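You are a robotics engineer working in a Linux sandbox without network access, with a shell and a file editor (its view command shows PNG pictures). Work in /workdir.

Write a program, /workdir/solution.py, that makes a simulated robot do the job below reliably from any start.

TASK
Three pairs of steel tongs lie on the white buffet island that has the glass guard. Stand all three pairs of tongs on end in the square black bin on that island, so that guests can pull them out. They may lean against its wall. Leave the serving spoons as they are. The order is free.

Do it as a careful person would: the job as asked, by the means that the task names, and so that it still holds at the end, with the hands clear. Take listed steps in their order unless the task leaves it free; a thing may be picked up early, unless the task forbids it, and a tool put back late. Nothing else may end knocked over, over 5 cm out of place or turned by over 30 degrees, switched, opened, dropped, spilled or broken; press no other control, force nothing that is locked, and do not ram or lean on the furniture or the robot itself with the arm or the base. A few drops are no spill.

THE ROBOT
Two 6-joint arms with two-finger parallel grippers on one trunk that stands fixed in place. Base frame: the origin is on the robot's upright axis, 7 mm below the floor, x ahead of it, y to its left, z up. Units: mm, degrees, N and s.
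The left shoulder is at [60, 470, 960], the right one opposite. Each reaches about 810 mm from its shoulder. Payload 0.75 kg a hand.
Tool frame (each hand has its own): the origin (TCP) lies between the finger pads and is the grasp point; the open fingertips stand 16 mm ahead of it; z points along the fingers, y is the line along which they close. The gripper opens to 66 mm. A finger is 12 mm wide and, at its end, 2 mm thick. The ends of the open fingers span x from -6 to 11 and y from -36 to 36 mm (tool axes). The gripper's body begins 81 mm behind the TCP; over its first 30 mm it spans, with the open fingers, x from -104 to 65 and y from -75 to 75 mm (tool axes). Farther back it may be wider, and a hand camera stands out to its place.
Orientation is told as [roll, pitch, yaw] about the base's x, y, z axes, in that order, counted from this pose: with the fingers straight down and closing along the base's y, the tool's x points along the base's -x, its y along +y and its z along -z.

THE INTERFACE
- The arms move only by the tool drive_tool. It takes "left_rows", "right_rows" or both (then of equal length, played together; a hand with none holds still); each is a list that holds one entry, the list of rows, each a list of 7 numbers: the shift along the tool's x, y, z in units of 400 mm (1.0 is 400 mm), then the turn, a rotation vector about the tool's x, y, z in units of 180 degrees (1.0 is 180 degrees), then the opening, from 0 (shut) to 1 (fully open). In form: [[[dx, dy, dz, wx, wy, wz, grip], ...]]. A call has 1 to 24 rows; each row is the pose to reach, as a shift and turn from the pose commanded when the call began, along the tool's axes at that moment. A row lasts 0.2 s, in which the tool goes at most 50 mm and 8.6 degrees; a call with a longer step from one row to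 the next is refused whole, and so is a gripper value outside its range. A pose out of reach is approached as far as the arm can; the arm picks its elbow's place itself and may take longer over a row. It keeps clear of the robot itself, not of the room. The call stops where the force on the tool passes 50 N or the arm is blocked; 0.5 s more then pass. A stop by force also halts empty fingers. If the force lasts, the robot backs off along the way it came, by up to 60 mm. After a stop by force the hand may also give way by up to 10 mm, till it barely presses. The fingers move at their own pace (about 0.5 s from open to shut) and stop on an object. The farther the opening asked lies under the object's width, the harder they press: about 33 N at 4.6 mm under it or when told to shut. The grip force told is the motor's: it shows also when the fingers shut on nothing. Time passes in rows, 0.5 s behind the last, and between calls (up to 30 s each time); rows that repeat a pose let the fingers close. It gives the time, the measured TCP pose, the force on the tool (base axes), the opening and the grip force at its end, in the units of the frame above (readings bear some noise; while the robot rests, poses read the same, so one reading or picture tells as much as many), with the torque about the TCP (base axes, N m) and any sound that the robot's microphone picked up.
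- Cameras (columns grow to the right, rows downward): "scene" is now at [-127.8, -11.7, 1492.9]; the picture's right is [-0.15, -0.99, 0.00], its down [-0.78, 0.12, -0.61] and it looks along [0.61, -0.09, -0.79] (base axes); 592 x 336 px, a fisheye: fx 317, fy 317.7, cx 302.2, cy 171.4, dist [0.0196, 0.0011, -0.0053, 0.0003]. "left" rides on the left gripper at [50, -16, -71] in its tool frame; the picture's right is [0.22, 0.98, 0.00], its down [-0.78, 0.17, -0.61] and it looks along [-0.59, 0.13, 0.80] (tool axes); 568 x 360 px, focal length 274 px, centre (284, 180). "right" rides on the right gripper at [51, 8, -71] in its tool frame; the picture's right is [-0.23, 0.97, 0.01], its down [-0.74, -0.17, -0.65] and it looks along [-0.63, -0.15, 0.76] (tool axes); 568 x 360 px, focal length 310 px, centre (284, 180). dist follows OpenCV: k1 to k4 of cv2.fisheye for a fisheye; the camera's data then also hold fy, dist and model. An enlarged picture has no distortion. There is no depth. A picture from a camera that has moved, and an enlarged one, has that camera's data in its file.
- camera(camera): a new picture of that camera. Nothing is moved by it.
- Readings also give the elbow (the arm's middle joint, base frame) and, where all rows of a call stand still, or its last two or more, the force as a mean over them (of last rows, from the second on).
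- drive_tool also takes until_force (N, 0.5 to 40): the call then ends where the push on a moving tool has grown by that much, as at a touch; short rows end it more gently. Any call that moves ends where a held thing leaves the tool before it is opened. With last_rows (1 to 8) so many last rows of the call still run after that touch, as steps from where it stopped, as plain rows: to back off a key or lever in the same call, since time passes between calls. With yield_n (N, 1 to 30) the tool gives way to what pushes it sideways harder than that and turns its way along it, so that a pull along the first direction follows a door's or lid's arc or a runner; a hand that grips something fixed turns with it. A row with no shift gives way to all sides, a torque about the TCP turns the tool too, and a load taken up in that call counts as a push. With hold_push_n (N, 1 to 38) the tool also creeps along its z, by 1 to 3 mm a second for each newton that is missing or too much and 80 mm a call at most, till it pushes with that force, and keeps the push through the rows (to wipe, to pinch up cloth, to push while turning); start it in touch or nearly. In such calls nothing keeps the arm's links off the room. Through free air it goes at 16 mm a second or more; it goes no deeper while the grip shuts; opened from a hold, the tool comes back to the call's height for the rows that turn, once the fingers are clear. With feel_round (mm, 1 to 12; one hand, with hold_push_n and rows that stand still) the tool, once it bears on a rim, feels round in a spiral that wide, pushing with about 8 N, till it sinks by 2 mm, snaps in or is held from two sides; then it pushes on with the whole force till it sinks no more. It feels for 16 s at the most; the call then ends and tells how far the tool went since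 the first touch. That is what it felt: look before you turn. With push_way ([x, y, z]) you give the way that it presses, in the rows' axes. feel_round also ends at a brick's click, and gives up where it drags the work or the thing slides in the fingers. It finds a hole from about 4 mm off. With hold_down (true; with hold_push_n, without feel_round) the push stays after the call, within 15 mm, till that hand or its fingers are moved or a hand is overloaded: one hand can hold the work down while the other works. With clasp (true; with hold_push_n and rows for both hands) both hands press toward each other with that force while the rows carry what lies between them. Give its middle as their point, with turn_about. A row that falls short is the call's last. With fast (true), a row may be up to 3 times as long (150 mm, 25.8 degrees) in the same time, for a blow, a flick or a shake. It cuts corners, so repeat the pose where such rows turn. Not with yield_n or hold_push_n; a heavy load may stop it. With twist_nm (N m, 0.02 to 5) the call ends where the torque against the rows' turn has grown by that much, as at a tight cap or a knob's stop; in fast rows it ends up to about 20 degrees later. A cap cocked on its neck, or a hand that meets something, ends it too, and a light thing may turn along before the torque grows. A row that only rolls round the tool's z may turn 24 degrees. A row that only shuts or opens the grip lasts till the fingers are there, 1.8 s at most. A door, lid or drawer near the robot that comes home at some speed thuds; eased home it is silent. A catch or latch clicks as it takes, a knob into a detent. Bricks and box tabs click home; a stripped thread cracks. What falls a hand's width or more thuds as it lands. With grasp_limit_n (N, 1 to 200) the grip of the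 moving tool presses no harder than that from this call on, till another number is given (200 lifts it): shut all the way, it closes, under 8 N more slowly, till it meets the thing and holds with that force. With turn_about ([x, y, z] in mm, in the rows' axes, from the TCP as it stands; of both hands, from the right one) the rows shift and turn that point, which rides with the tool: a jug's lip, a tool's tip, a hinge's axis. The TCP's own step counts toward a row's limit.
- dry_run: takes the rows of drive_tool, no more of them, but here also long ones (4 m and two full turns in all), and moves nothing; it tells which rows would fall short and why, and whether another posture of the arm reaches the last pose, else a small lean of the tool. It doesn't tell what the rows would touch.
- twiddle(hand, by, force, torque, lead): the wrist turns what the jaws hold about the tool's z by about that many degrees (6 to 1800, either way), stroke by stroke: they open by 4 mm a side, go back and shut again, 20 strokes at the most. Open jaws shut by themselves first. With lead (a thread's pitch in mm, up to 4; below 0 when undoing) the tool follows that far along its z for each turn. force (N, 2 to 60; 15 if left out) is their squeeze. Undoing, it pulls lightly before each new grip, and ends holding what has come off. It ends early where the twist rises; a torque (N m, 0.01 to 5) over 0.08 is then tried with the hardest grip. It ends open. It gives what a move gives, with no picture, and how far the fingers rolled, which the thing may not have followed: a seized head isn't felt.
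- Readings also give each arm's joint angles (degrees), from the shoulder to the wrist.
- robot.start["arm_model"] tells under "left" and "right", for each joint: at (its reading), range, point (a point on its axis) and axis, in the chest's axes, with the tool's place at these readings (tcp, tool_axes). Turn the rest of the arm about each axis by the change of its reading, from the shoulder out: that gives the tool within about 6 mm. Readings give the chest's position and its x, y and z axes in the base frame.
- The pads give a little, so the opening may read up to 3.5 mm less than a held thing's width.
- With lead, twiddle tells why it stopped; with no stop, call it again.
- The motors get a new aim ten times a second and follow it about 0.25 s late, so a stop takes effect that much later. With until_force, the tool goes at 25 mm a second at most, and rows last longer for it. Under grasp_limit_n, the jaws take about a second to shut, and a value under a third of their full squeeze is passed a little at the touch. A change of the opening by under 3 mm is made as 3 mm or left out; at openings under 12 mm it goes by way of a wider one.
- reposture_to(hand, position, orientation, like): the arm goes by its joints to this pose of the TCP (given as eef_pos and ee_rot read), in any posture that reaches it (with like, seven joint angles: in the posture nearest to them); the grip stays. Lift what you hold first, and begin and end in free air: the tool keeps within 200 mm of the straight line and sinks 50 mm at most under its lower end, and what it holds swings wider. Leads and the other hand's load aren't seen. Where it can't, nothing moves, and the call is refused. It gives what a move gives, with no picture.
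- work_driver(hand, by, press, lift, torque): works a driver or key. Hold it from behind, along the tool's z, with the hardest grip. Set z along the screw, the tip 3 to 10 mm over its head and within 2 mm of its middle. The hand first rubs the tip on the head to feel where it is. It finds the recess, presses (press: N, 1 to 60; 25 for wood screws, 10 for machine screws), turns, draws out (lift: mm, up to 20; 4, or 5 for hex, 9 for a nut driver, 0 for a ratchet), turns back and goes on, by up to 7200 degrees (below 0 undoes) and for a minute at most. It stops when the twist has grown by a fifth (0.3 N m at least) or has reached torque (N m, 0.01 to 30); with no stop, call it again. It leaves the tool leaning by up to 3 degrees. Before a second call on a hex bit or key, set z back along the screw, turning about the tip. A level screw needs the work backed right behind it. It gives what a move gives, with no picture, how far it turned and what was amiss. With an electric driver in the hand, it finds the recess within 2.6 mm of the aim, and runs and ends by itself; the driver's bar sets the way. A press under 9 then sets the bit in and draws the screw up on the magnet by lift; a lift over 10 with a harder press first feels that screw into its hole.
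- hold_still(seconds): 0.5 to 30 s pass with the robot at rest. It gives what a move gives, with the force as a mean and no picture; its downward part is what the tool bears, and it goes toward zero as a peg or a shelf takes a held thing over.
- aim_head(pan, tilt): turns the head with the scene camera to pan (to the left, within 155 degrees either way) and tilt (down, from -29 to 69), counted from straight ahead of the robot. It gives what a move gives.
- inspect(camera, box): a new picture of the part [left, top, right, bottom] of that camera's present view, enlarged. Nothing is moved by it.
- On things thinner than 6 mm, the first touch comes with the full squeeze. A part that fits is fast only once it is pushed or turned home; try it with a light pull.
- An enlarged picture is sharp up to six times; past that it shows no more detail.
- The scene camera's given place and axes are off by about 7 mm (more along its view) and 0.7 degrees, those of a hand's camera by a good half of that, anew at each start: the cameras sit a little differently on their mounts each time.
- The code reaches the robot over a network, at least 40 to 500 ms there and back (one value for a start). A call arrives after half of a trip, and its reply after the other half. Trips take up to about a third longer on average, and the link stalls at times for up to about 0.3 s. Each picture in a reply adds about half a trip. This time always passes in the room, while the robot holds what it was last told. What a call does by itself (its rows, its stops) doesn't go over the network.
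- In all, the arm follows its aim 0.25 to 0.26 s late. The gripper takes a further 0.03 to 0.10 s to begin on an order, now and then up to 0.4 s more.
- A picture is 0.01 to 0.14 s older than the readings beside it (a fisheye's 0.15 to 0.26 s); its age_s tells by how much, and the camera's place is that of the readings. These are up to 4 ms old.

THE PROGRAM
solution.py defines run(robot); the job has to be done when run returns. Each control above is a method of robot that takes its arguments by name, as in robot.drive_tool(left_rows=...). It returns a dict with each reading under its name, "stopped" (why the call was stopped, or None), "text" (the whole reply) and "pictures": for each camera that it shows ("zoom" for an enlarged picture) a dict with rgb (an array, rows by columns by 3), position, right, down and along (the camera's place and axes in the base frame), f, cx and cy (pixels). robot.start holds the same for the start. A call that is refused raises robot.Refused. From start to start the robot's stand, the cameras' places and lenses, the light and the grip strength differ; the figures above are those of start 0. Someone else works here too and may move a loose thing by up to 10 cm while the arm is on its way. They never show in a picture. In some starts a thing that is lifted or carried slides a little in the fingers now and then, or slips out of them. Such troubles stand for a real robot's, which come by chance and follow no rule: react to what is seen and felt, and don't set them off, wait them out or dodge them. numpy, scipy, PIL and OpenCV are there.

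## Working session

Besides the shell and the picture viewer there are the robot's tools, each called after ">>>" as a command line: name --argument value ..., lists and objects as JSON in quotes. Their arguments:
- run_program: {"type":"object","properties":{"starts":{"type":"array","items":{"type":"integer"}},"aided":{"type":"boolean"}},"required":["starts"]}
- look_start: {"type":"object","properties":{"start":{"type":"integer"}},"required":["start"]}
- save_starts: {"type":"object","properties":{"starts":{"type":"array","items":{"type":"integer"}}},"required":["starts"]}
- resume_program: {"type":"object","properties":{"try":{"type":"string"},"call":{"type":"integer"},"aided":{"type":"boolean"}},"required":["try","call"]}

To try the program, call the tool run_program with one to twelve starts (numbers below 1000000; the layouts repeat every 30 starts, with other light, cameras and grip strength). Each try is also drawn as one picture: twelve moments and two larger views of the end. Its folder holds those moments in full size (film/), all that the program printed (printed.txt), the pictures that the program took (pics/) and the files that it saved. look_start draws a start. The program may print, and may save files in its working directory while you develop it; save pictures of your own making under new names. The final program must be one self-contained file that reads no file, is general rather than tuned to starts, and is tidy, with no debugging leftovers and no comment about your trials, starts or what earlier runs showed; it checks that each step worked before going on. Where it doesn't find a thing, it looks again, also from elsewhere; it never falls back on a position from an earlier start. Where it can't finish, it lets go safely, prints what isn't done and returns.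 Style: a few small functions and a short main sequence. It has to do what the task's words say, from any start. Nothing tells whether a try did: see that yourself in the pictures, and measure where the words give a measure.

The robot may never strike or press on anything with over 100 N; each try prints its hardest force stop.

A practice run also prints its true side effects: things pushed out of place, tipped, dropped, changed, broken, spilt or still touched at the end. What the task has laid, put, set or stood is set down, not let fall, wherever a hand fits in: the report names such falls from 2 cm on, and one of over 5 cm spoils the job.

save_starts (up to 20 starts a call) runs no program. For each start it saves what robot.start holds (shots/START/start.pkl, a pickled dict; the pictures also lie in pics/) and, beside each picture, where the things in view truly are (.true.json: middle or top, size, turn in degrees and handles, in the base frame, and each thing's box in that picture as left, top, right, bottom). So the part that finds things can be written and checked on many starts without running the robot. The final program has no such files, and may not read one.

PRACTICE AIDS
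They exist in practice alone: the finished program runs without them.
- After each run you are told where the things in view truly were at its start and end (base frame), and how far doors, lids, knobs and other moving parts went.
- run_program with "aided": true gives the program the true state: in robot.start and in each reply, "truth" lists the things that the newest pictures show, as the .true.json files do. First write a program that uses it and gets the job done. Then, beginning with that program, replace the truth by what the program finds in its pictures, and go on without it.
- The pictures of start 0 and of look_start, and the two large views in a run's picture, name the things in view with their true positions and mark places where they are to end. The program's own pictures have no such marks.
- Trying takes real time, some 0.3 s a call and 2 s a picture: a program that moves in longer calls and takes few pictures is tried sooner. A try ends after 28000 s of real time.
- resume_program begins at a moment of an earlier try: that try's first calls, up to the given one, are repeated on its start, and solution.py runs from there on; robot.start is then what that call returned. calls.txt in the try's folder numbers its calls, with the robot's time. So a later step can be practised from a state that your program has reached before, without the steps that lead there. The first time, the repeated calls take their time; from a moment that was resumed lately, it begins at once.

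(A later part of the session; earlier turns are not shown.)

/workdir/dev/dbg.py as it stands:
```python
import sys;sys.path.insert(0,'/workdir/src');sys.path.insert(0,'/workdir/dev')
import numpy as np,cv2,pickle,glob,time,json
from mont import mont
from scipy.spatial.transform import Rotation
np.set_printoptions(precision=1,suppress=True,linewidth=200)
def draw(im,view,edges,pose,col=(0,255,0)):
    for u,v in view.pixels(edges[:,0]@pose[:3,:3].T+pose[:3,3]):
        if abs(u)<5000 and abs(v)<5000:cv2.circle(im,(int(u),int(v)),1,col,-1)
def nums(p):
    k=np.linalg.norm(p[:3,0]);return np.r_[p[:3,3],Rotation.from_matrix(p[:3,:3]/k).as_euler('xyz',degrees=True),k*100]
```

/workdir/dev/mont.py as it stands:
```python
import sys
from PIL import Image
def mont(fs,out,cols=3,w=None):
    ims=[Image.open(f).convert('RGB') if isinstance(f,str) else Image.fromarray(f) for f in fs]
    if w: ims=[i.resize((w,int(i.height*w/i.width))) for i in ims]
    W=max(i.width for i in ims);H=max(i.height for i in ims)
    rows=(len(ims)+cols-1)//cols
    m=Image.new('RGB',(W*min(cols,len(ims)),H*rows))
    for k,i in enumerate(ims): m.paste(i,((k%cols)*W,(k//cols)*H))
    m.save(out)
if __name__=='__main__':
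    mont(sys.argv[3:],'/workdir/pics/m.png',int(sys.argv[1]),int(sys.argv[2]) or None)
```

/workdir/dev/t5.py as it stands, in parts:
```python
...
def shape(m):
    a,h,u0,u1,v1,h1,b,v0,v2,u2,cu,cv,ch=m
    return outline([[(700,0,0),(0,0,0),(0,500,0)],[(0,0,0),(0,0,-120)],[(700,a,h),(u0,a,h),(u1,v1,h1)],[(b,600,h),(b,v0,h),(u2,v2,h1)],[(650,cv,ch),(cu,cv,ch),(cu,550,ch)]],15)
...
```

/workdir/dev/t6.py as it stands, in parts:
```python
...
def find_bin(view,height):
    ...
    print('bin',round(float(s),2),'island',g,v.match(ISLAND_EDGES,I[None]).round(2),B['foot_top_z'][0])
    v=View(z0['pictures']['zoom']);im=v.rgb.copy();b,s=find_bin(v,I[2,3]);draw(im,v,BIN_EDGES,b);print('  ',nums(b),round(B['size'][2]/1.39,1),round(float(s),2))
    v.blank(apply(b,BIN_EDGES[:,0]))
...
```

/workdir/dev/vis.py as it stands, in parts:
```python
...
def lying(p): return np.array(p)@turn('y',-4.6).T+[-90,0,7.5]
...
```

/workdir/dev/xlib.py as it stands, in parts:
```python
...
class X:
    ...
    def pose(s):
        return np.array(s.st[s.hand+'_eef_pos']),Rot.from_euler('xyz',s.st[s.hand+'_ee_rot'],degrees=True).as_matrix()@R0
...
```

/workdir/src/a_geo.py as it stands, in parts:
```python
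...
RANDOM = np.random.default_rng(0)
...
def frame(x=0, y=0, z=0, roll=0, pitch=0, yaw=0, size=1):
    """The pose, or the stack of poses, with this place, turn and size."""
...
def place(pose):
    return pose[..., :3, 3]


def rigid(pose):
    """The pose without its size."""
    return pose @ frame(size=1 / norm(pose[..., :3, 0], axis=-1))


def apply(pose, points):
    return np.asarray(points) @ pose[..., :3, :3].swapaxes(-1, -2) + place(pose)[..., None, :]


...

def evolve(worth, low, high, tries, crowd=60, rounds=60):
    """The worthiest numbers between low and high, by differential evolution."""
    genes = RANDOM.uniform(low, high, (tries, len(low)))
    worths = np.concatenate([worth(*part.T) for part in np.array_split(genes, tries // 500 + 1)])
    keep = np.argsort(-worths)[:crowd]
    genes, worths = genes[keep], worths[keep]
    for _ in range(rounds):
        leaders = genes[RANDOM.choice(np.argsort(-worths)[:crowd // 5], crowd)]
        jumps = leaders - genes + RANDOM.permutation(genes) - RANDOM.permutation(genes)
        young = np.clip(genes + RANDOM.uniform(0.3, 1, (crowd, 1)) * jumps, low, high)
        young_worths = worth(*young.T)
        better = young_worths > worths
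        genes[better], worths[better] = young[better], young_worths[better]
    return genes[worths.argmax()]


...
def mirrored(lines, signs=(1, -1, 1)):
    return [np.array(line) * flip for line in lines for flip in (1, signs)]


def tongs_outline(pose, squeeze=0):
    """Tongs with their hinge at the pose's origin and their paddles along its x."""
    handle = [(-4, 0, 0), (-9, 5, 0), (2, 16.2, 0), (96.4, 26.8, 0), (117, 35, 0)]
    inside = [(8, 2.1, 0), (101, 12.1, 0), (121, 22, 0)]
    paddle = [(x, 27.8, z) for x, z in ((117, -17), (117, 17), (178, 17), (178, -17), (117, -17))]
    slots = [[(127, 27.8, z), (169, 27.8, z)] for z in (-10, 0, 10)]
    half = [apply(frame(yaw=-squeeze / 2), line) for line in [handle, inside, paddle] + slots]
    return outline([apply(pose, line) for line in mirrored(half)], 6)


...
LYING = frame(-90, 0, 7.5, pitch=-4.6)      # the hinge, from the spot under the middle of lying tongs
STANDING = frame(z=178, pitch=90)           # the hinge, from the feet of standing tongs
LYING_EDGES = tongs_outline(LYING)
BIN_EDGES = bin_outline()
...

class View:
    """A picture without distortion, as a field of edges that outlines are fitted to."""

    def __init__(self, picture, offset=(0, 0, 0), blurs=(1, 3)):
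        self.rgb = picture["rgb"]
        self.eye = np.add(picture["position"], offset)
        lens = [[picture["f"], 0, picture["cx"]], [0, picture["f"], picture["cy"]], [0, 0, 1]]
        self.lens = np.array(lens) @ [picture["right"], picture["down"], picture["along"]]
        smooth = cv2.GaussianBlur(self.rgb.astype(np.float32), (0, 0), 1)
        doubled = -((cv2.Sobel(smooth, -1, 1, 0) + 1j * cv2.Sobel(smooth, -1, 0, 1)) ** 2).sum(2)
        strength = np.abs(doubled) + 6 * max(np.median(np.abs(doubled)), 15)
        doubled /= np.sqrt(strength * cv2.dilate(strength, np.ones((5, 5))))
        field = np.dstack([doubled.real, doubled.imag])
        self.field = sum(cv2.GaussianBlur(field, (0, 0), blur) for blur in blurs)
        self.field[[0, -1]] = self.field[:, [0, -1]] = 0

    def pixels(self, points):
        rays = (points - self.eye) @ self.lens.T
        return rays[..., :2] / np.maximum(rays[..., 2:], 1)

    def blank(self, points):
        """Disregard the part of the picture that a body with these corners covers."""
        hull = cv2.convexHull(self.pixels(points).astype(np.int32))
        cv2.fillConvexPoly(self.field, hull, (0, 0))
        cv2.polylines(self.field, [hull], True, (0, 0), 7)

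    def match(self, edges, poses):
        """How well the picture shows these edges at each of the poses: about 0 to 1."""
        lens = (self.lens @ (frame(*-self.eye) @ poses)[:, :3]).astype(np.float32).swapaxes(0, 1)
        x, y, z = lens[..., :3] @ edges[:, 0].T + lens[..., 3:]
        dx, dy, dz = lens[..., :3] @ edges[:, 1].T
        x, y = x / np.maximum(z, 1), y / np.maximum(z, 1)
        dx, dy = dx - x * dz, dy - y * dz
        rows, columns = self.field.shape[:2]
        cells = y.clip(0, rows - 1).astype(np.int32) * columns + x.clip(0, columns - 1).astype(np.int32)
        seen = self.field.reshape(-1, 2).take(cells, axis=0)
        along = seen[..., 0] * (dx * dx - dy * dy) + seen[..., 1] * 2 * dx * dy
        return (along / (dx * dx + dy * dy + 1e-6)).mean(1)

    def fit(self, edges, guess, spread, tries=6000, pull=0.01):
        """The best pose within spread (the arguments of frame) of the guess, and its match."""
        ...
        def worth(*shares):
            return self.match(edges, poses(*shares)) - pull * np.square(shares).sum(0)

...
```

View /workdir/pics/m.png

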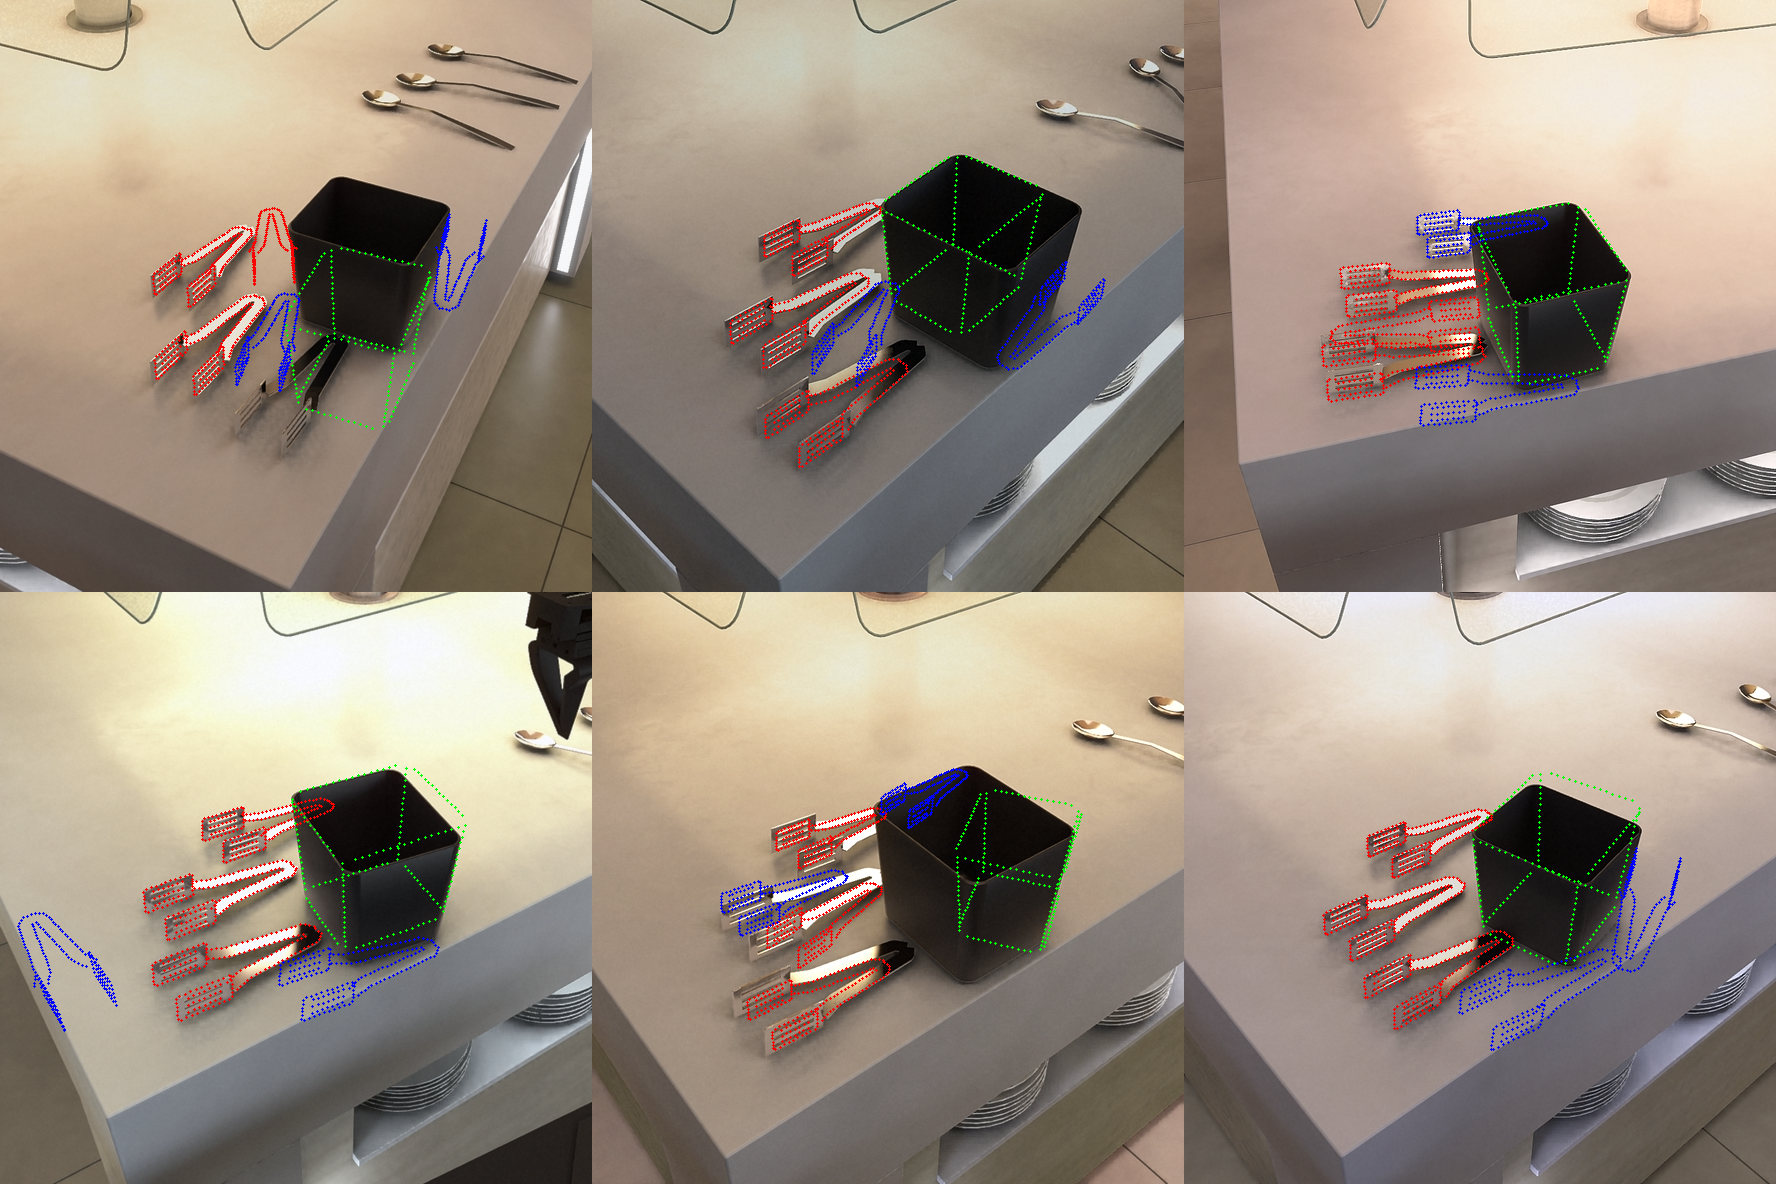

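```bash
cd /workdir/dev && python3 - <<'E'
p='/workdir/src/a_geo.py';s=open(p).read()
i=s.index('def evolve');j=s.index('\n\n\n',i)
s=s[:i]+'''def evolve(worth, low, high, tries, crowd=60, rounds=90):
    """The worthiest numbers between low and high: random tries, hill climbing, then differential evolution."""
    genes = RANDOM.uniform(low, high, (tries, len(low)))
    worths = np.concatenate([worth(*part.T) for part in np.array_split(genes, tries // 500 + 1)])
    keep = np.argsort(-worths)[:crowd]
    genes, worths = genes[keep], worths[keep]
    for age in range(rounds):
        if age < rounds // 3:
            jumps = RANDOM.normal(0, 0.03, genes.shape) * np.subtract(high, low)
        else:
            leaders = genes[RANDOM.choice(np.argsort(-worths)[:crowd // 5], crowd)]
            jumps = leaders - genes + RANDOM.permutation(genes) - RANDOM.permutation(genes)
        young = np.clip(genes + RANDOM.uniform(0.2, 1, (crowd, 1)) * jumps, low, high)
        young_worths = worth(*young.T)
        better = young_worths > worths
        genes[better], worths[better] = young[better], young_worths[better]
    return genes[worths.argmax()]'''+s[j:]
open(p,'w').write(s)
E
cat > t7.py <<'E'
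from dbg import *
from a_geo import *
# mean rectified edge picture of paddles and handles, to check the outline
from scipy.ndimage import map_coordinates
P=[];H=[]
for f in sorted(glob.glob('/workdir/runs/006*/log.pkl')):
    log=pickle.load(open(f,'rb'))
    z=[r for n,k,r in log if n=='inspect'][0];v=View(z['pictures']['zoom'])
    B=[t for t in z['truth'] if 'bin' in t['name']][0];zt=B['foot_top_z'][0]
    for t in z['truth']:
        if t['name']!='pastry tongs':continue
        g=frame(*t['centre'][:2],zt,yaw=t['yaw']+90,size=t['size'][2]/180)@frame(.5,-19.5)
        p,s=v.fit(LYING_EDGES,g,(25,25,0,0,0,6,.04))
        X,Z=np.meshgrid(np.arange(100,195,.5),np.arange(28,-28,-.5))
        uv=v.pixels(apply(p@LYING,np.c_[X.ravel(),X.ravel()*0+27.8,Z.ravel()])).reshape(*X.shape,2).astype(np.float32)-.5
        im=cv2.remap(v.rgb,uv,None,cv2.INTER_CUBIC);cv2.rectangle(im,(34,22),(156,90),(0,255,0));P.append(im)
mont(P,'/workdir/pics/m.png',6,285)
E
python3 t7.py
```

```text
(no output)
```

View /workdir/pics/m.png

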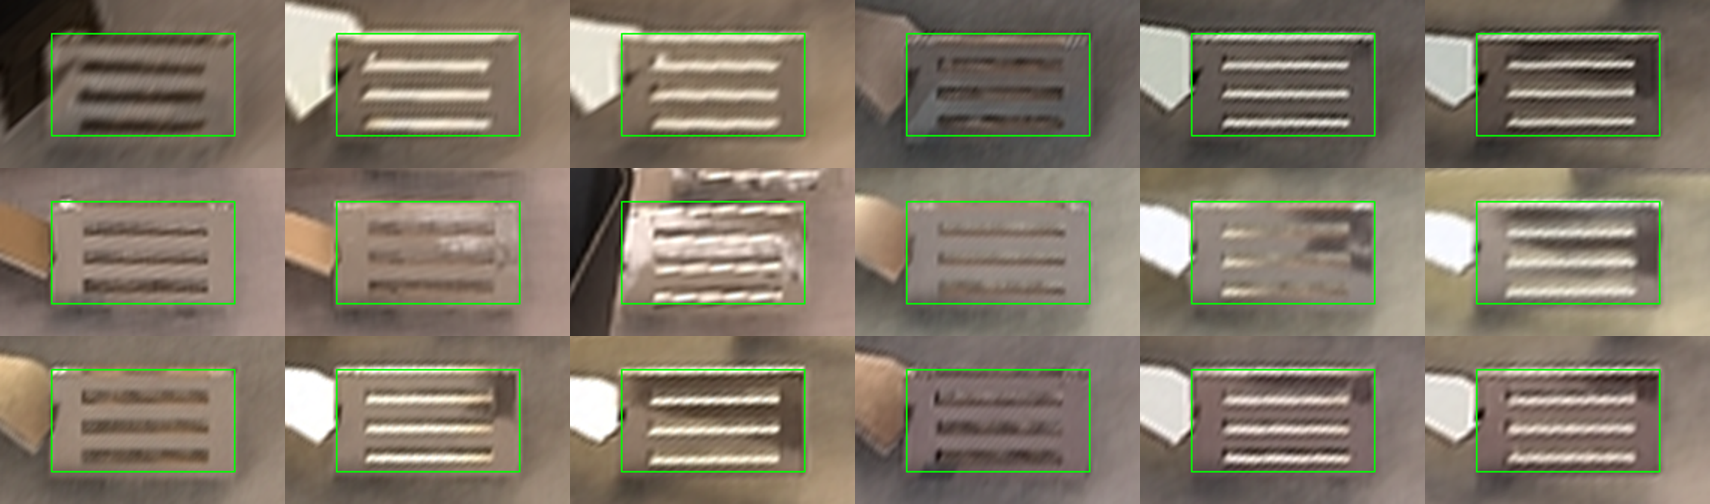

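```bash
cd /workdir/dev && python3 - <<'E'
p='/workdir/src/a_geo.py';s=open(p).read()
s=s.replace("for z in (-10, 0, 10)]","for z in (-12, -2.5, 7)]")
s=s.replace("return [np.array(line) * flip for line in lines for flip in (1, signs)]","return [np.array(line) * flip for flip in (1, signs) for line in lines]")
i=s.index('        smooth = cv2');j=s.index('        self.field[[0')
s=s[:i]+'''        fine, coarse = slopes(self.rgb, 1), slopes(self.rgb, 3)
        noise = 6 * max(np.median(abs(fine)), 15)
        sharp = np.maximum(abs(fine) - 1.3 * abs(coarse), 0)
        sharp /= np.sqrt((sharp + noise) * (cv2.dilate(sharp, np.ones((5, 5))) + noise))
        field = np.dstack([sharp * np.cos(np.angle(fine)), sharp * np.sin(np.angle(fine)), 0 * sharp])
        self.field = sum(cv2.GaussianBlur(field, (0, 0), blur) for blur in blurs)
'''+s[j:]
s=s.replace('class View:','''def slopes(rgb, blur):
    """Edge strength and twice the edge's angle at each pixel, as a complex number."""
    smooth = cv2.GaussianBlur(rgb.astype(np.float32), (0, 0), blur)
    return -((cv2.Sobel(smooth, -1, 1, 0) + 1j * cv2.Sobel(smooth, -1, 0, 1)) ** 2).sum(2)


class View:''')
s=s.replace("hull, (0, 0))","hull, (0, 0, 0.2))").replace("True, (0, 0), 7)","True, (0, 0, 0.2), 9)")
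s=s.replace("self.field.reshape(-1, 2)","self.field.reshape(-1, 3)")
s=s.replace("        return (along / (dx * dx + dy * dy + 1e-6)).mean(1)\n","""        scores = along / (dx * dx + dy * dy + 1e-6) + seen[..., 2]
        parts = [part.mean(1) for part in np.array_split(scores, 8, axis=1)]
        return np.sqrt(np.maximum(np.add(parts, 0.05), 0)).mean(0) ** 2 - 0.05
""")
open(p,'w').write(s)
s=open('t6.py').read()
s=s.replace("b,s=find_bin(v,I[2,3]);","b,s=max((v.fit(BIN_EDGES,frame(z=I[2,3]-b[2,3])@b@frame(yaw=y),(25,25,0,0,0,8,.06)) for y in(0,90)),key=lambda f:f[1]);")
open('t6.py','w').write(s)
E
python3 t6.py
```

```text
bin 0.42 island [342.4  87.3   6.4 -44.3] [0.9] 907.0
   [ 528.5 -280.3  906.4    0.     0.   133.1   88.2] 89.2 0.43
     [207.5 200.5 179.5  88.4] 0.82     [317.7 280.4 179.2  88.7] 0.8     [189.1  91.9 179.   88.3] 0.65     [213.9 191.1 180.   88.2] 0.29     [366.7  18.6   2.9  87.1] 0.293.2
bin 0.41 island [340.6  85.9  -2.4 -44.3] [0.9] 895.0
   [548.2 -96.1 897.6   0.    0.  138.2  99.6] 100.0 0.39
     [217.3 203.1 179.3  99.7] 0.79     [326.8 283.4 180.   98.9] 0.76     [167.3  92.9 179.7 100.1] 0.7     [ 325.3  213.8 -168.   101.2] 0.29     [ 180.4   83.4 -178.7   99.9] 0.272.9
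bin 0.5 island [327.1  74.7  -6.2 -85.5] [0.8] 892.0
   [ 502.6 -193.3  893.8    0.     0.    98.5   93.3] 95.0 0.5
     [ 175.7   90.9 -179.8   94.7] 0.76     [209.6 201.7 179.6  93.7] 0.69     [318.1 284.5 178.7  92.4] 0.42     [ 202.7  180.1 -174.8   92.5] 0.26     [ 180.4   78.7 -178.4   92.9] 0.253.0
bin 0.49 island [340.9  92.5   2.5 -82.3] [0.9] 901.0
   [ 449.3 -357.2  902.5    0.     0.    90.3   94.8] 96.4 0.49
     [ 212.9  196.3 -177.2   95.3] 0.74     [ 178.2   89.8 -177.9   95.6] 0.72     [ 322.1  280.3 -178.1   93.4] 0.65     [260.9 187.   15.7  93.5] 0.28     [ 179.1   77.5 -177.7   92.8] 0.273.1
bin 0.38 island [335.3  87.   -3.  -48.2] [0.9] 899.0
   [532.5 -34.8 897.    0.    0.  131.6  99.4] 100.7 0.43
     [216.3 201.8 179.2  99.6] 0.84     [167.5  92.1 179.7 100.9] 0.83     [325.  280.8 179.5  97.5] 0.68     [255.8 190.4  12.   99.6] 0.29     [ 177.5   81.6 -179.2   99.5] 0.273.1
bin 0.38 island [319.7  85.2 -12.5 -44.6] [0.9] 894.0
   [540.8 -15.3 887.5   0.    0.  149.7  87.6] 89.2 0.42
     [205.2 201.7 179.3  87.7] 0.8     [312.7 279.9 179.7  86.2] 0.78     [188.  102.1 179.   87. ] 0.64     [ 299.2  213.  -161.8   88. ] 0.28     [ 191.9   91.3 -179.7   86.7] 0.273.1
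```

View /workdir/pics/m.png

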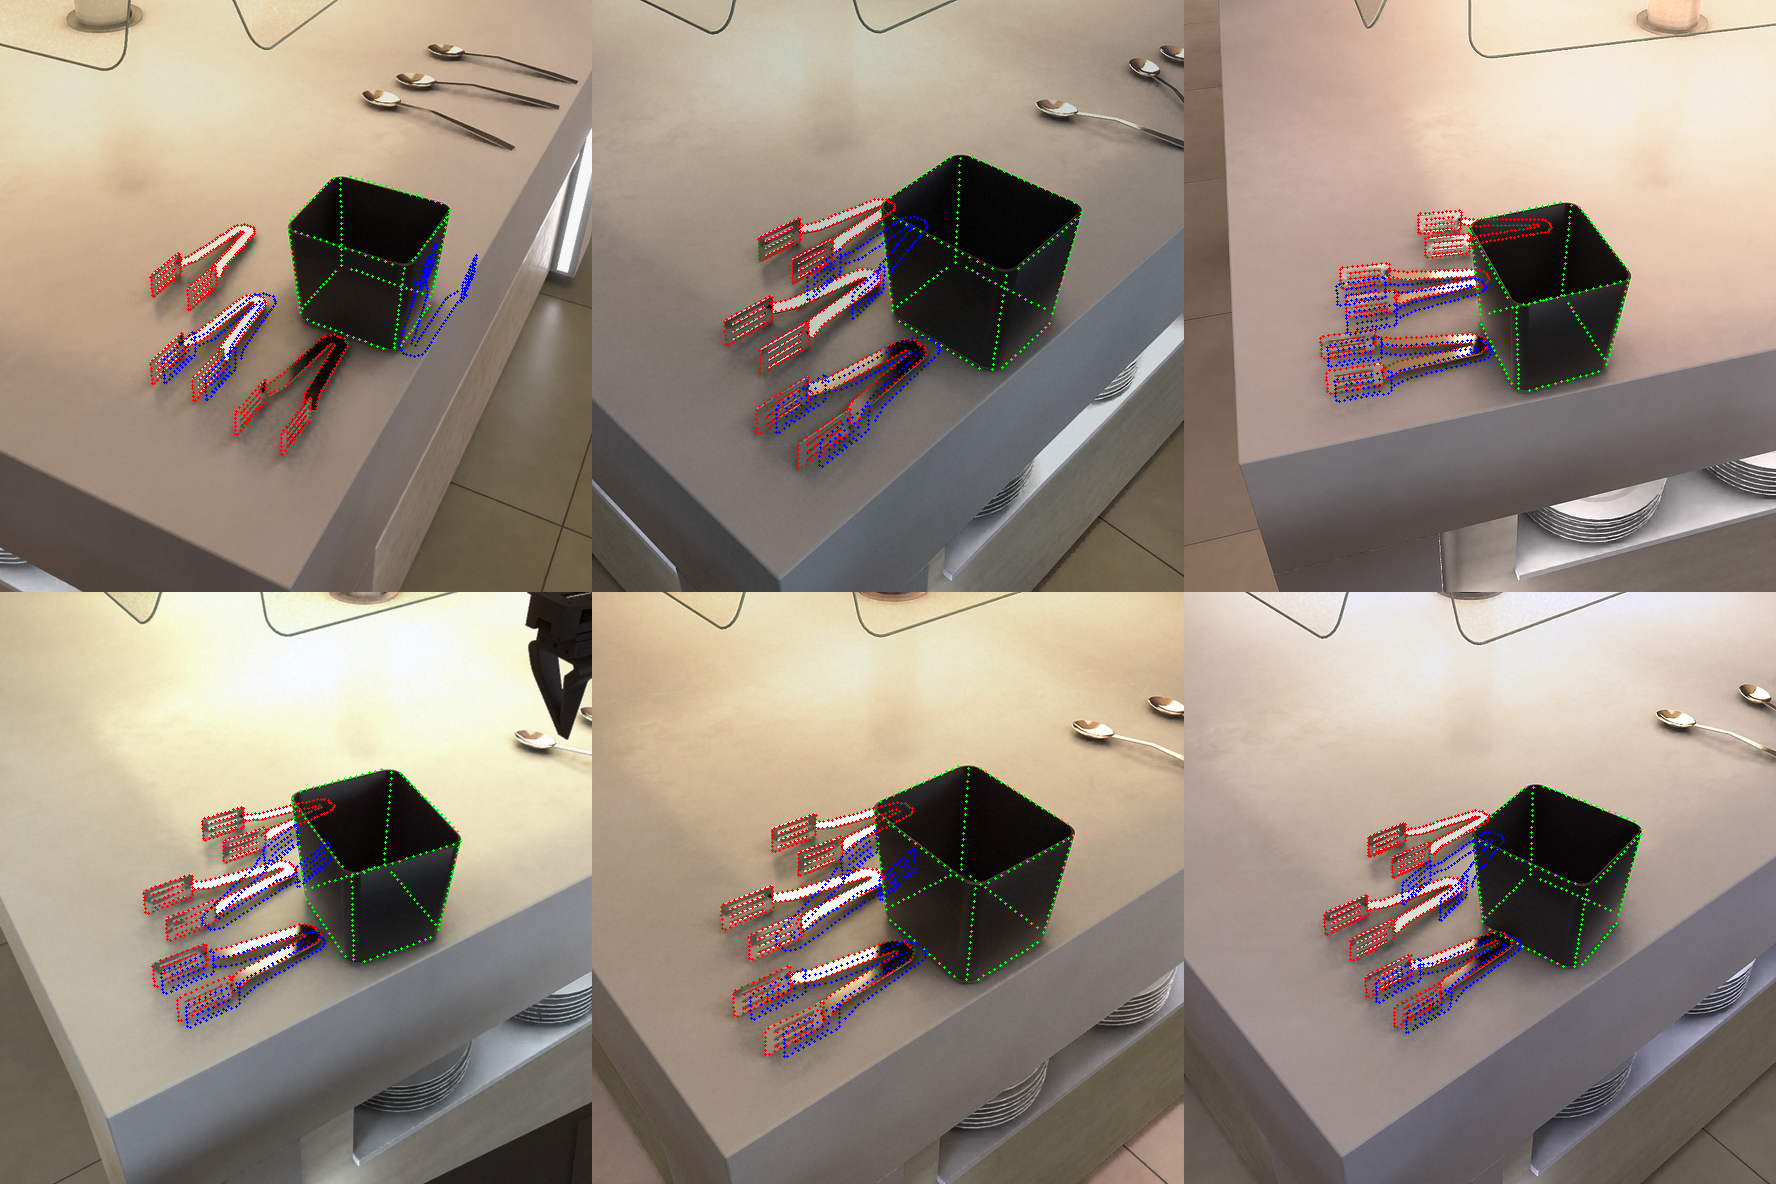

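```bash
cd /workdir/src && cat > b_plan.py <<'E'
from a_geo import *  #DEV


def boxes(pose, blocks):
    """Blocks, as (middle, half sizes) of a thing, in the base frame."""
    return [(rigid(pose @ middle), np.multiply(halves, norm(pose[:3, 0]))) for middle, halves in blocks]


BIN_BLOCKS = [(frame(yaw=yaw) @ frame(out, 0, 70, pitch=3.7), (2, wide, 69))
              for yaw, out, wide in ((0, 61, 71), (90, 71, 61), (180, 61, 71), (270, 71, 61))]
TONGS_BLOCKS = [(frame(54), (63, 20, 2)), (frame(147, 28), (30, 2, 17)), (frame(147, -28), (30, 2, 17))]
GUARD_BLOCKS = [(frame(875, 246, 335, roll=60), (600, 66, 50)), (frame(271, 860, 331, pitch=-57), (68, 600, 50)),
                (frame(865, 835, 380), (600, 600, 50))]
SHUT_EDGES = tongs_outline(STANDING, squeeze=16)
STANDING_EDGES = tongs_outline(STANDING)
# Balls (x, y, z, radius) that cover the hand: fingertips, fingers, rail, body, bracket and camera.
HAND = np.array([(3, 24, 10, 6), (3, -24, 10, 6), (2, 29, -15, 13), (2, -29, -15, 13), (0, 36, -40, 19),
                 (0, -36, -40, 19), (0, 44, -65, 22), (0, -44, -65, 22), (0, 46, -92, 28), (0, -46, -92, 28),
                 (0, 0, -100, 32), (-12, 0, -150, 38), (0, 0, -200, 38), (-50, 0, -112, 20), (-85, 0, -115, 28),
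                 (56, 8, -79, 18), (56, -8, -79, 18)])
HINGE_GRIP = LYING @ frame(28, roll=180, pitch=-35) @ frame(-2, 0, -7)


def clearance(points, solids):
    """How far each point is from the nearest of the solids."""
    inward = inv(np.array([middle for middle, _ in solids], np.float32))[:, :3]
    halves = np.array([halves for _, halves in solids], np.float32)[..., None]
    beyond = abs(inward[..., :3] @ points.reshape(-1, 3).T.astype(np.float32) + inward[..., 3:]) - halves
    return (norm(np.maximum(beyond, 0), axis=1) + np.minimum(beyond.max(1), 0)).min(0).reshape(points.shape[:-1])


def least(*margins):
    """A smooth minimum of the margins, of which 30 mm is ample."""
    return -6 * logsumexp(np.array(np.broadcast_arrays(30, *margins)) / -6, axis=0)


class Reach:
    """The geometry of one arm. A posture is the wrist's place and its three joint angles."""

    def __init__(self, shoulder):
        self.shoulder = shoulder

    def forearm(self, wrist):
        x, y, z = np.moveaxis(wrist - self.shoulder, -1, 0)
        span = norm([x, y, z], axis=0)
        pitch = np.arccos(np.minimum((span ** 2 + 300 ** 2 - 306 ** 2) / (600 * span), 1)) - np.arcsin(z / span)
        return frame(*np.moveaxis(wrist, -1, 0), 0, np.degrees(pitch), np.degrees(np.arctan2(y, x)))

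    def posture(self, pose):
        wrist = place(pose @ frame(z=-200))
        turn = self.forearm(wrist)[..., :3, :3].swapaxes(-1, -2) @ pose[..., :3, :3]
        roll, twist = np.arctan2(turn[..., 1, 2], -turn[..., 2, 2]), np.arctan2(turn[..., 0, 1], -turn[..., 0, 0])
        return wrist, np.degrees([roll, np.arccos(turn[..., 0, 2]), twist])

    def pose_at(self, wrist, angles):
        roll, bend, twist = angles
        return self.forearm(wrist) @ frame(roll=roll) @ frame(pitch=bend + 90) @ frame(z=200, yaw=twist)

    def leeway(self, poses, room, without=None):
        """The margin that the tool poses leave to the joints' limits and to the things in the room."""
        wrist, (roll, bend, twist) = self.posture(poses)
        span = norm(wrist - self.shoulder, axis=-1)
        joints = np.min([175 - abs(roll), 175 - abs(twist), 126 - bend, bend - 12, 605 - span, span - 220], 0)
        balls = np.concatenate([apply(poses, HAND[:, :3]), apply(self.forearm(wrist), [(-70, 0, 0), (-160, 0, 0)])], -2)
        radii = np.append(HAND[:, 3], (35, 35))
        free = clearance(balls, room.solids(without)) - radii
        above = (balls[..., 2] - radii - room.island[2, 3])[..., 4:]
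        return least(2 * joints, free.min(-1), above.min(-1) + 10)


def approach(grip):
    """The tool's poses for looking at a thing, for hovering over it and for gripping it."""
    return np.array([frame(z=70) @ grip @ frame(z=-25), frame(z=30) @ grip, grip])


def hinge_leeway(arm, room, spot, tongs):
    return arm.leeway(approach(rigid(spot @ HINGE_GRIP)), room, tongs).min(0)


def plan_shift(arm, setter, room, tongs):
    """How the arm can take the tongs by a paddle and lay them where the setter gets at their hinge."""
    def motion(side, along, lean, x, y, turn, bow):
        paddle = frame(along, 27.8 * np.sign(side), 12)
        grip = paddle @ frame(roll=180, pitch=lean) @ frame(-4, 0, -16)
        share = np.linspace(0, 1, 9).reshape((-1,) + (1,) * np.ndim(x))
        swing = bow * share * (1 - share)
        spots = tongs @ frame(x * share - y * swing, y * share + x * swing, yaw=turn * share)
        tilted = paddle @ frame(z=abs(side) * (1 - share) / 6, roll=-side * (1 - share)) @ inv(paddle)
        return spots @ tilted, rigid(spots @ tilted @ grip)

    def margins(*genes):
        spots, tools = motion(*genes)
        points = apply(spots, LYING_EDGES[::9, 0])
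        way = np.concatenate([approach(tools[0]), frame(z=30) @ tools[1:-1], approach(tools[-1])])
        free = clearance(points[1:], room.solids(tongs)).min(-1)
        inland = place(inv(room.island) @ spots[1:])[..., :2].min((0, -1)) - 60
        return (least(arm.leeway(way, room, tongs).min(0), free.min(0) + 15, free[-1], inland),
                hinge_leeway(setter, room, spots[-1], tongs))

    def worth(side, along, lean, x, y, turn, bow):
        now, then = margins(side, along, lean, x, y, turn, bow)
        return least(now, then) + 3 * np.minimum(now - 5, 0) - abs(side) / 8 - np.hypot(x, y) / 80 - abs(turn) / 60

    genes = evolve(worth, (-40, 42, -20, -300, -300, -180, -2), (40, 65, 40, 300, 300, 180, 2), 3000)
    return genes, margins(*genes), motion(*genes)


def plan_stand(arm, room, hold, count):
    """The way down into the bin for the tongs, which the tool holds at hold from their feet."""
    x, y, _ = arm.shoulder - place(room.bin)
    middle = frame(*place(room.bin), yaw=np.degrees(np.arctan2(y, x)), size=norm(room.bin[:3, 0]))
    slot, lean_wanted = [(-30, -5), (0, -3), (30, 3)][count]

    def motion(yaw, x, y, lean, swing, back):
        share = np.linspace(1, 0, 7).reshape((-1,) + (1,) * np.ndim(x))
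        feet = middle @ frame(yaw=yaw) @ frame(x + back * share, y, 3 + 160 * share, pitch=lean + swing * share)
        return feet, rigid(feet @ hold)

    def margin(*genes):
        feet, tools = motion(*genes)
        way = np.concatenate([tools, [frame(z=30) @ tools[-1] @ frame(z=-50)]])
        shut = clearance(apply(feet, SHUT_EDGES[::5, 0]), room.solids()).min((0, -1))
        spread = clearance(apply(feet[-1], STANDING_EDGES[::5, 0]), boxes(room.bin, BIN_BLOCKS)).min(-1)
        return least(arm.leeway(way, room).min(0), shut, spread + 5)

    def worth(yaw, x, y, lean, swing, back):
        astray = np.hypot(x - slot, y) / 3 + abs(lean - lean_wanted) / 2 + abs(swing) / 10 + abs(back) / 20
        safety = margin(yaw, x, y, lean, swing, back)
        return safety + 3 * np.minimum(safety - 5, 0) - astray

    genes = evolve(worth, (-50, -45, -35, -14, 0, 0), (50, 50, 35, 10, 35, 40), 1500)
    return genes, margin(*genes), motion(*genes)
E
cd ../dev && cat > t8.py <<'E'
from dbg import *
from b_plan import *
class Room:
    def solids(s,without=None):
        out=boxes(s.bin,BIN_BLOCKS)+boxes(s.island,GUARD_BLOCKS)
        for p in [t@LYING for t in s.lying if t is not without]+[t@STANDING for t in s.standing]:out+=boxes(p,TONGS_BLOCKS)
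        return out
def load(n):
    T={}
    for f in glob.glob(f'/workdir/shots/{n}/**/*.true.json',recursive=True):
        d=json.load(open(f))
        for t in (d if isinstance(d,list) else d['things']):T[(t['name'],tuple(t.get('centre',[0])))]=t
    T=list(T.values());r=Room();B=[t for t in T if 'peel bin' in t['name']][0];zt=B['foot_top_z'][0]
    r.bin=frame(*B['centre'][:2],zt,yaw=B['yaw'],size=B['size'][2]/139)
    r.lying=[frame(*t['centre'][:2],zt,yaw=t['yaw']+90,size=t['size'][2]/180)@frame(.5,-19.5) for t in sorted([t for t in T if t['name']=='pastry tongs'],key=lambda t:t['centre'][0])]
    r.island=rigid(r.lying[1])@frame(212,201,yaw=180);r.standing=[];return r
arms=[Reach(np.array([60,470,960.])),Reach(np.array([60,-470,960.]))]
if __name__=='__main__':
  for n in range(25):
    r=load(n);k=norm(r.bin[:3,0]);r.lying=[];t0=time.time()
    hold=STANDING@inv(LYING)@HINGE_GRIP
    for a in arms:
        d=norm((a.shoulder-place(r.bin))[:2])
        if d>800:continue
        r.standing=[];print(n,'LR'[a is arms[1]],round(d),round(k,2),end=' ')
        for c in range(3):
            g,m,(feet,tools)=plan_stand(a,r,hold,c);r.standing.append(feet[-1]);print(g.round().astype(int),'%3d'%m,end=' | ')
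        print()
E
time python3 t8.py
```

```text
0 R 515 0.89 [ 24 -25   0  -9   0   0]   9 | [25  2  0 -3  0  0]  10 | [24 30  0  2  0  7]   8 | 
1 L 663 1.0 [6 1 1 2 4 0]  20 | [ 6 29  0  1  0 11]   5 | [18 27  1  8  4  0]  -1 | 
1 R 671 1.0 [  5 -30   0  -3  13   0]   5 | [ 7 23 -1 -2  7  0]  18 | [ 7 41  0  3  2 11]   2 | 
2 L 628 0.89 [ 0  2  1 -5  0  0]  16 | [-10  27   5  -1   0  10]   6 | [49 29  1  4  0 10]  -2 | 
2 R 645 0.89 [-14 -30   0  -7   8   0]   6 | [-12  13  -1  -3   0   0]  14 | [-14  35   0   3   0  12]   5 | 
3 L 697 1.01 [-3  0  1  3  7  0]  20 | [-4 28  0  2  2 12]   5 | [13 26  1  8  5  2]  -2 | 
3 R 653 1.01 [ -2 -30   0  -5  12   0]   9 | [-1 23  0 -3  3  0]  18 | [-2 42  0  1  5  9]   2 | 
4 L 631 0.93 [ 4  1  1 -1  0  0]  17 | [ 2 26  0  0  0 13]   5 | [50 28  0  5  7  0]  -2 | 
4 R 691 0.93 [-5  6  1  2  5  0]  18 | [-6 37  0  1  0 11]   6 | [15 35  0  7  6  0]  -1 | 
5 L 688 0.95 [-5  0  1  1  5  0]  20 | [-6 28  0  1  0 11]   5 | [48 31  3  7 17  1]  -1 | 
5 R 645 0.95 [ -6 -30   0  -6  10   0]   8 | [-3 21 -1 -3  0  0]  17 | [-6 41  1  0  8  9]   3 | 
6 L 722 0.88 [ 7 -5  0  1 11  0]  19 | [ 6 26 -2  0  5  9]   6 | [ 8 32  0  6  0  1]  -2 | 
6 R 629 0.88 [  8 -30   0  -7   6   0]   6 | [11 12 -1 -3  0  0]  13 | [10 35  1  2  0 11]   5 | 
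7 R 379 0.96 [-18 -24   0  -9   0   0]  12 | [-16  23  -1  -3   0   0]  17 | [-17  40   1   3   2  11]   2 | 
8 L 687 0.89 [14  0  1  0  6  0]  20 | [13 27  0  0  0 12]   5 | [14 33  0  6  0  0]  -2 | 
8 R 669 0.89 [18 -8  1  6  0  0]  16 | [16 29 -1  3  0 17]   8 | [30 35  1  7  0  8]  -1 | 
9 L 700 0.86 [-4  0  0 -1 13  0]  19 | [-10  26   3   0   0  13]   5 | [16 27  3  6  0  1]  -2 | 
9 R 614 0.86 [-14 -30   0  -7   2   0]   5 | [-11   0   0  -3   0   0]   9 | [-14  30   0   1   0   4]   8 | 
10 L 747 1.0 [  7 -13  -2   7  12   0]  16 | [ 8 20 -2  4  7 17]   7 | [ 2 28 -5  8  3 10]  -2 | 
10 R 626 1.0 [ 11 -29   0  -6   9   0]  10 | [13 23  0 -3  0  0]  18 | [13 40  1  3  2 12]   2 | 
11 L 641 0.93 [ 8  0  1 -1  0  0]  19 | [ 7 27  0  0  0 10]   6 | [22 25  2  7  0  0]  -2 | 
11 R 692 0.93 [8 6 1 2 4 0]  18 | [ 7 37  0  1  0 11]   6 | [19 34 -1  8  4  0]  -1 | 
12 L 720 0.97 [ 3 -1  1  2 11  0]  20 | [ 2 27  0  2  5 11]   6 | [14 26  1  8  6  0]  -1 | 
12 R 627 0.97 [  4 -29   0  -6   9   0]   9 | [ 9 22 -2 -3  0  0]  18 | [ 9 40  4  3  1 12]   2 | 
13 R 521 0.95 [-23 -24   0  -9   0   0]  11 | [-21  21  -1  -3   0   0]  16 | [-22  39   1   3   2  11]   3 | 
14 R 402 0.96 [-20 -24   0  -9   0   0]  12 | [-18  23  -1  -3   0   0]  17 | [-19  40   1   3   2  11]   2 | 
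15 L 638 0.9 [ 4  0  1 -3  0  0]  18 | [ 3 27 -1 -2  0 10]   6 | [50 32  7  5  6  0]  -1 | 
15 R 651 0.9 [ -1 -30   0  -7   9   0]   7 | [ 1 14 -1 -3  0  0]  14 | [-2 37  0  0  4 12]   5 | 
16 L 613 0.91 [ 3  2  2 -5  0  0]  16 | [ 1 27  1 -3  0 11]   6 | [50 29  3  3  3  1]  -2 | 
16 R 694 0.91 [-4  6  1  1  4  0]  18 | [-6 36  0  0  0 10]   6 | [28 30 -1  7  0  0]  -2 | 
17 L 726 0.94 [ 2 -5  0  3 11  0]  19 | [ 1 26 -1  1  6  9]   6 | [15 25  1  8  4  0]  -1 | 
17 R 594 0.94 [  1 -30   0  -7   3   0]   8 | [ 8 19 -2 -3  0  0]  16 | [ 6 39  5  0  8 12]   3 | 
18 L 658 0.89 [ 1  0  1 -1  3  0]  19 | [ 0 26 -1  0  0 12]   5 | [14 31  0  4  0  0]  -2 | 
18 R 689 0.89 [-1  4  1  1  4  0]  18 | [-2 35  0  0  0 11]   7 | [15 33 -2  7  0  0]  -1 | 
19 L 657 0.95 [ 2  1  1 -1  3  0]  19 | [ 0 28 -1  0  0 10]   6 | [22 26  2  6  0  0]  -2 | 
19 R 704 0.95 [4 6 1 3 6 0]  18 | [ 3 36  0  1  0 12]   6 | [17 34 -1  8  7  0]  -1 | 
20 L 618 0.9 [ 5  0  1 -3  0  0]  18 | [ 3 27 -2 -2  0 10]   6 | [50 32  6  5  4  0]  -1 | 
20 R 684 0.9 [1 6 1 1 4 0]  18 | [ 0 36  0  0  0 11]   6 | [15 34 -1  7  0  0]  -1 | 
21 L 646 0.86 [11  0  1 -1  1  0]  19 | [10 27  0 -1  0 11]   5 | [24 31  0  4  0  0]  -2 | 
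21 R 683 0.86 [10 -4  1  3  2  0]  16 | [ 9 32  0  0  0 12]   8 | [26 30  0  7  2  0]  -1 | 
22 L 673 0.88 [ 2  0  1 -1  5  0]  19 | [ 1 26 -1  0  0 13]   5 | [28 27  4  5  0  0]  -2 | 
22 R 640 0.88 [ -5 -30   0  -7   8   0]   6 | [-3 12 -1 -3  0  0]  13 | [-5 35  0  1  0 14]   4 | 
23 L 717 0.9 [-3 -1  0  1 13  0]  19 | [-5 25  0  1  3 14]   5 | [-9 32  0  5  0  2]  -1 | 
23 R 607 0.9 [-10 -30   0  -7   3   0]   6 | [-9 14 -1 -3  0  0]  14 | [-12  36   0   1   0  13]   5 | 
24 L 689 0.87 [-7  0  0  0 15  4]  19 | [-12  26   4   1   0  14]   5 | [43 32 -2  4 12  0]  -2 | 
24 R 666 0.87 [-15  -2   1   3   0   0]  17 | [-16  32  -1   1   0  13]   7 | [14 32 -1  6  3  0]  -1 | 
real	0m55.344s
user	1m15.617s
sys	0m2.971s
```

```bash
cd /workdir/dev && python3 - <<'E'
p='/workdir/src/b_plan.py';s=open(p).read()
s=s.replace("frame(28, roll=180","frame(22, roll=180").replace("(56, 8, -79, 18), (56, -8, -79, 18)","(56, 12, -79, 15), (56, -12, -79, 15)")
s=s.replace("np.hypot(x - slot, y) / 3","np.hypot(x - slot, y) / 2").replace("[(-30, -5), (0, -3), (30, 3)]","[(-32, -6), (-4, -6), (26, 0)]")
open(p,'w').write(s)
E
cat > t9.py <<'E'
from t8 import *
import sys
hold=STANDING@inv(LYING)@HINGE_GRIP
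for n in map(int,sys.argv[1:]):
    r=load(n);t0=time.time()
    setter=min(arms,key=lambda a:norm(a.shoulder-place(r.bin))+(a is arms[0])*30);print('start',n,'LR'[setter is arms[1]],round(norm(setter.shoulder-place(r.bin))))
    for c in range(3):
        t=r.lying[0];print('  direct %d'%hinge_leeway(setter,r,t,t),end=' ')
        for a in arms:
            if norm(a.shoulder-place(t))>820:continue
            g,m,(spots,tools)=plan_shift(a,setter,r,t);print('LR'[a is arms[1]],g[[0,2,5]].round().astype(int),np.round(m),nums(inv(r.island)@spots[-1])[[0,1]].round(),end=' | ')
        r.lying=r.lying[1:]
        g,m,(feet,tools)=plan_stand(setter,r,hold,c);r.standing.append(feet[-1]);print(g.round().astype(int),'%3d'%m)
    print('  t',round(time.time()-t0))
E
export OMP_NUM_THREADS=1 OPENBLAS_NUM_THREADS=1; (python3 t9.py 0 1 4 7 8 > /tmp/a.txt &  python3 t9.py 9 13 14 19 24 > /tmp/b.txt; wait); cat /tmp/a.txt /tmp/b.txt
```

```text
start 0 R 518
  direct -26 L [  0  40 -43] [18. 24.] [95. 94.] | R [  0   4 -46] [23. 24.] [96. 96.] | [ 24 -28   0  -6   0   0]  10
  direct -155 L [  0  40 -55] [25. 25.] [103. 167.] | R [  8   7 -42] [22. 24.] [95. 93.] | [25  3 -1 -4  0  0]  11
  direct -394 R [ 26  15 -36] [14. 23.] [86. 86.] | [24 30  0  0  0  6]   9
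  t 6
start 1 R 673
  direct -213 L [  0  21 -57] [23. 25.] [94. 94.] | R [ 23 -20 -58] [-33.  21.] [302.  30.] | [  7 -30   0  -2  13   0]   9
  direct -436 L [  0  23 -92] [25. 26.] [129. 151.] | R [ 40 -15 -11] [-89. -51.] [215.  36.] | [ 6  4 -1 -4 11  0]  12
  direct -635 L [ 14  40 -92] [22. 25.] [146. 154.] | [ 6 31  0  0  3  4]  11
  t 6
start 4 L 633
  direct -220 L [  0   8 -70] [23. 25.] [95. 95.] | R [40  7 87] [-34. -26.] [254.  32.] | [  4 -10   1  -6   6   0]  14
  direct -291 L [  0  20 -82] [26. 25.] [142. 206.] | [ 0 17  1 -1  0 10]  11
  direct -528 L [ 23  36 -72] [20. 25.] [143. 303.] | [-5 35  0  3  2 10]   0
  t 4
start 7 R 383
  direct -27 L [17 40 33] [6. 4.] [67. 67.] | R [  1 -11 -31] [10. 11.] [75. 75.] | [-18 -27   0  -6   0   0]  13
  direct -29 R [ 5 10 42] [ 9. 10.] [70. 70.] | [-18   5  -1  -6   0   0]  12
  direct -20 R [21 40 42] [8. 9.] [70. 72.] | [-18  30   0   0   0   5]  10
  t 4
start 8 R 673
  direct -202 L [  0  17 -49] [22. 25.] [ 95. 118.] | R [ 39 -20 -70] [-23.  21.] [293.  42.] | [ 12 -24   0  -6  11   0]  11
  direct -400 L [  0  21 -59] [26. 25.] [109. 142.] | R [ 40 -15 -10] [-67. -29.] [221.  40.] | [12  4 -1 -1  3  0]  12
  direct -595 L [ 19  40 -60] [21. 25.] [107. 144.] | [13 31  0  2  0  6]   7
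  t 5
start 9 R 617
  direct -100 L [  0  16 -54] [24. 23.] [98. 98.] | R [ 40 -15 -56] [-13.   4.] [240.  54.] | [-13 -27   0  -6   2   0]  10
  direct -295 L [  0  10 -87] [26. 25.] [137. 180.] | R [ 38 -20 -65] [-15.  12.] [203.  67.] | [-13   2  -1  -2   0   0]  11
  direct -478 L [ 21  40 -85] [22. 24.] [140. 170.] | R [ 40  -8 -10] [-119.  -83.] [316. 111.] | [-14  30   0   1   0   8]   8
  t 7
start 13 R 526
  direct -28 L [  0  40 -36] [16. 19.] [79. 79.] | R [ 25 -20 -82] [-4. 10.] [225.  62.] | [-23 -27   0  -6   0   0]  12
  direct -58 L [ 20  40 -36] [16. 19.] [79. 79.] | R [40 -2  4] [ -6. -19.] [290.  79.] | [-23   5  -1  -5   0   0]  12
  direct -186 R [ 29 -20 -16] [-11.  25.] [490. 173.] | [-23  30   0   0   0   5]  10
  t 6
start 14 R 406
  direct -24 L [ 0 40 34] [6. 4.] [68. 67.] | R [  0  -3 -33] [13. 15.] [77. 77.] | [-19 -27   0  -6   0   0]  13
  direct -29 R [ 5 10 42] [10.  9.] [72. 72.] | [-19   5  -1  -6   0   0]  12
  direct -67 R [22 40 43] [ 8. 10.] [71. 71.] | [-20  30   0   0   0   5]  10
  t 4
start 19 L 660
  direct -260 L [  0  19 -69] [23. 25.] [94. 94.] | R [40  9 89] [-33. -23.] [236.  33.] | [  1 -11   0  -6  10   0]  15
  direct -348 L [  0  17 -83] [26. 25.] [140. 195.] | [ 0 17 -1 -1  1  2]  12
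  direct -589 L [ 14  40 -72] [20. 25.] [135. 298.] | [ 1 34  1  3  2 10]   0
  t 4
start 24 R 668
  direct -213 L [  0  23 -57] [24. 24.] [98. 98.] | R [ 37 -20 -56] [-26.   9.] [304.  37.] | [-13 -26   0  -6  11   0]  10
  direct -404 L [  0   9 -90] [25. 25.] [140. 146.] | R [ 40 -19  -9] [-90. -50.] [226.  46.] | [-14   3   0  -1   4   0]  11
  direct -594 L [ 21  40 -56] [22. 24.] [101. 136.] | [-14  31   0   1   0   8]   8
  t 5
```

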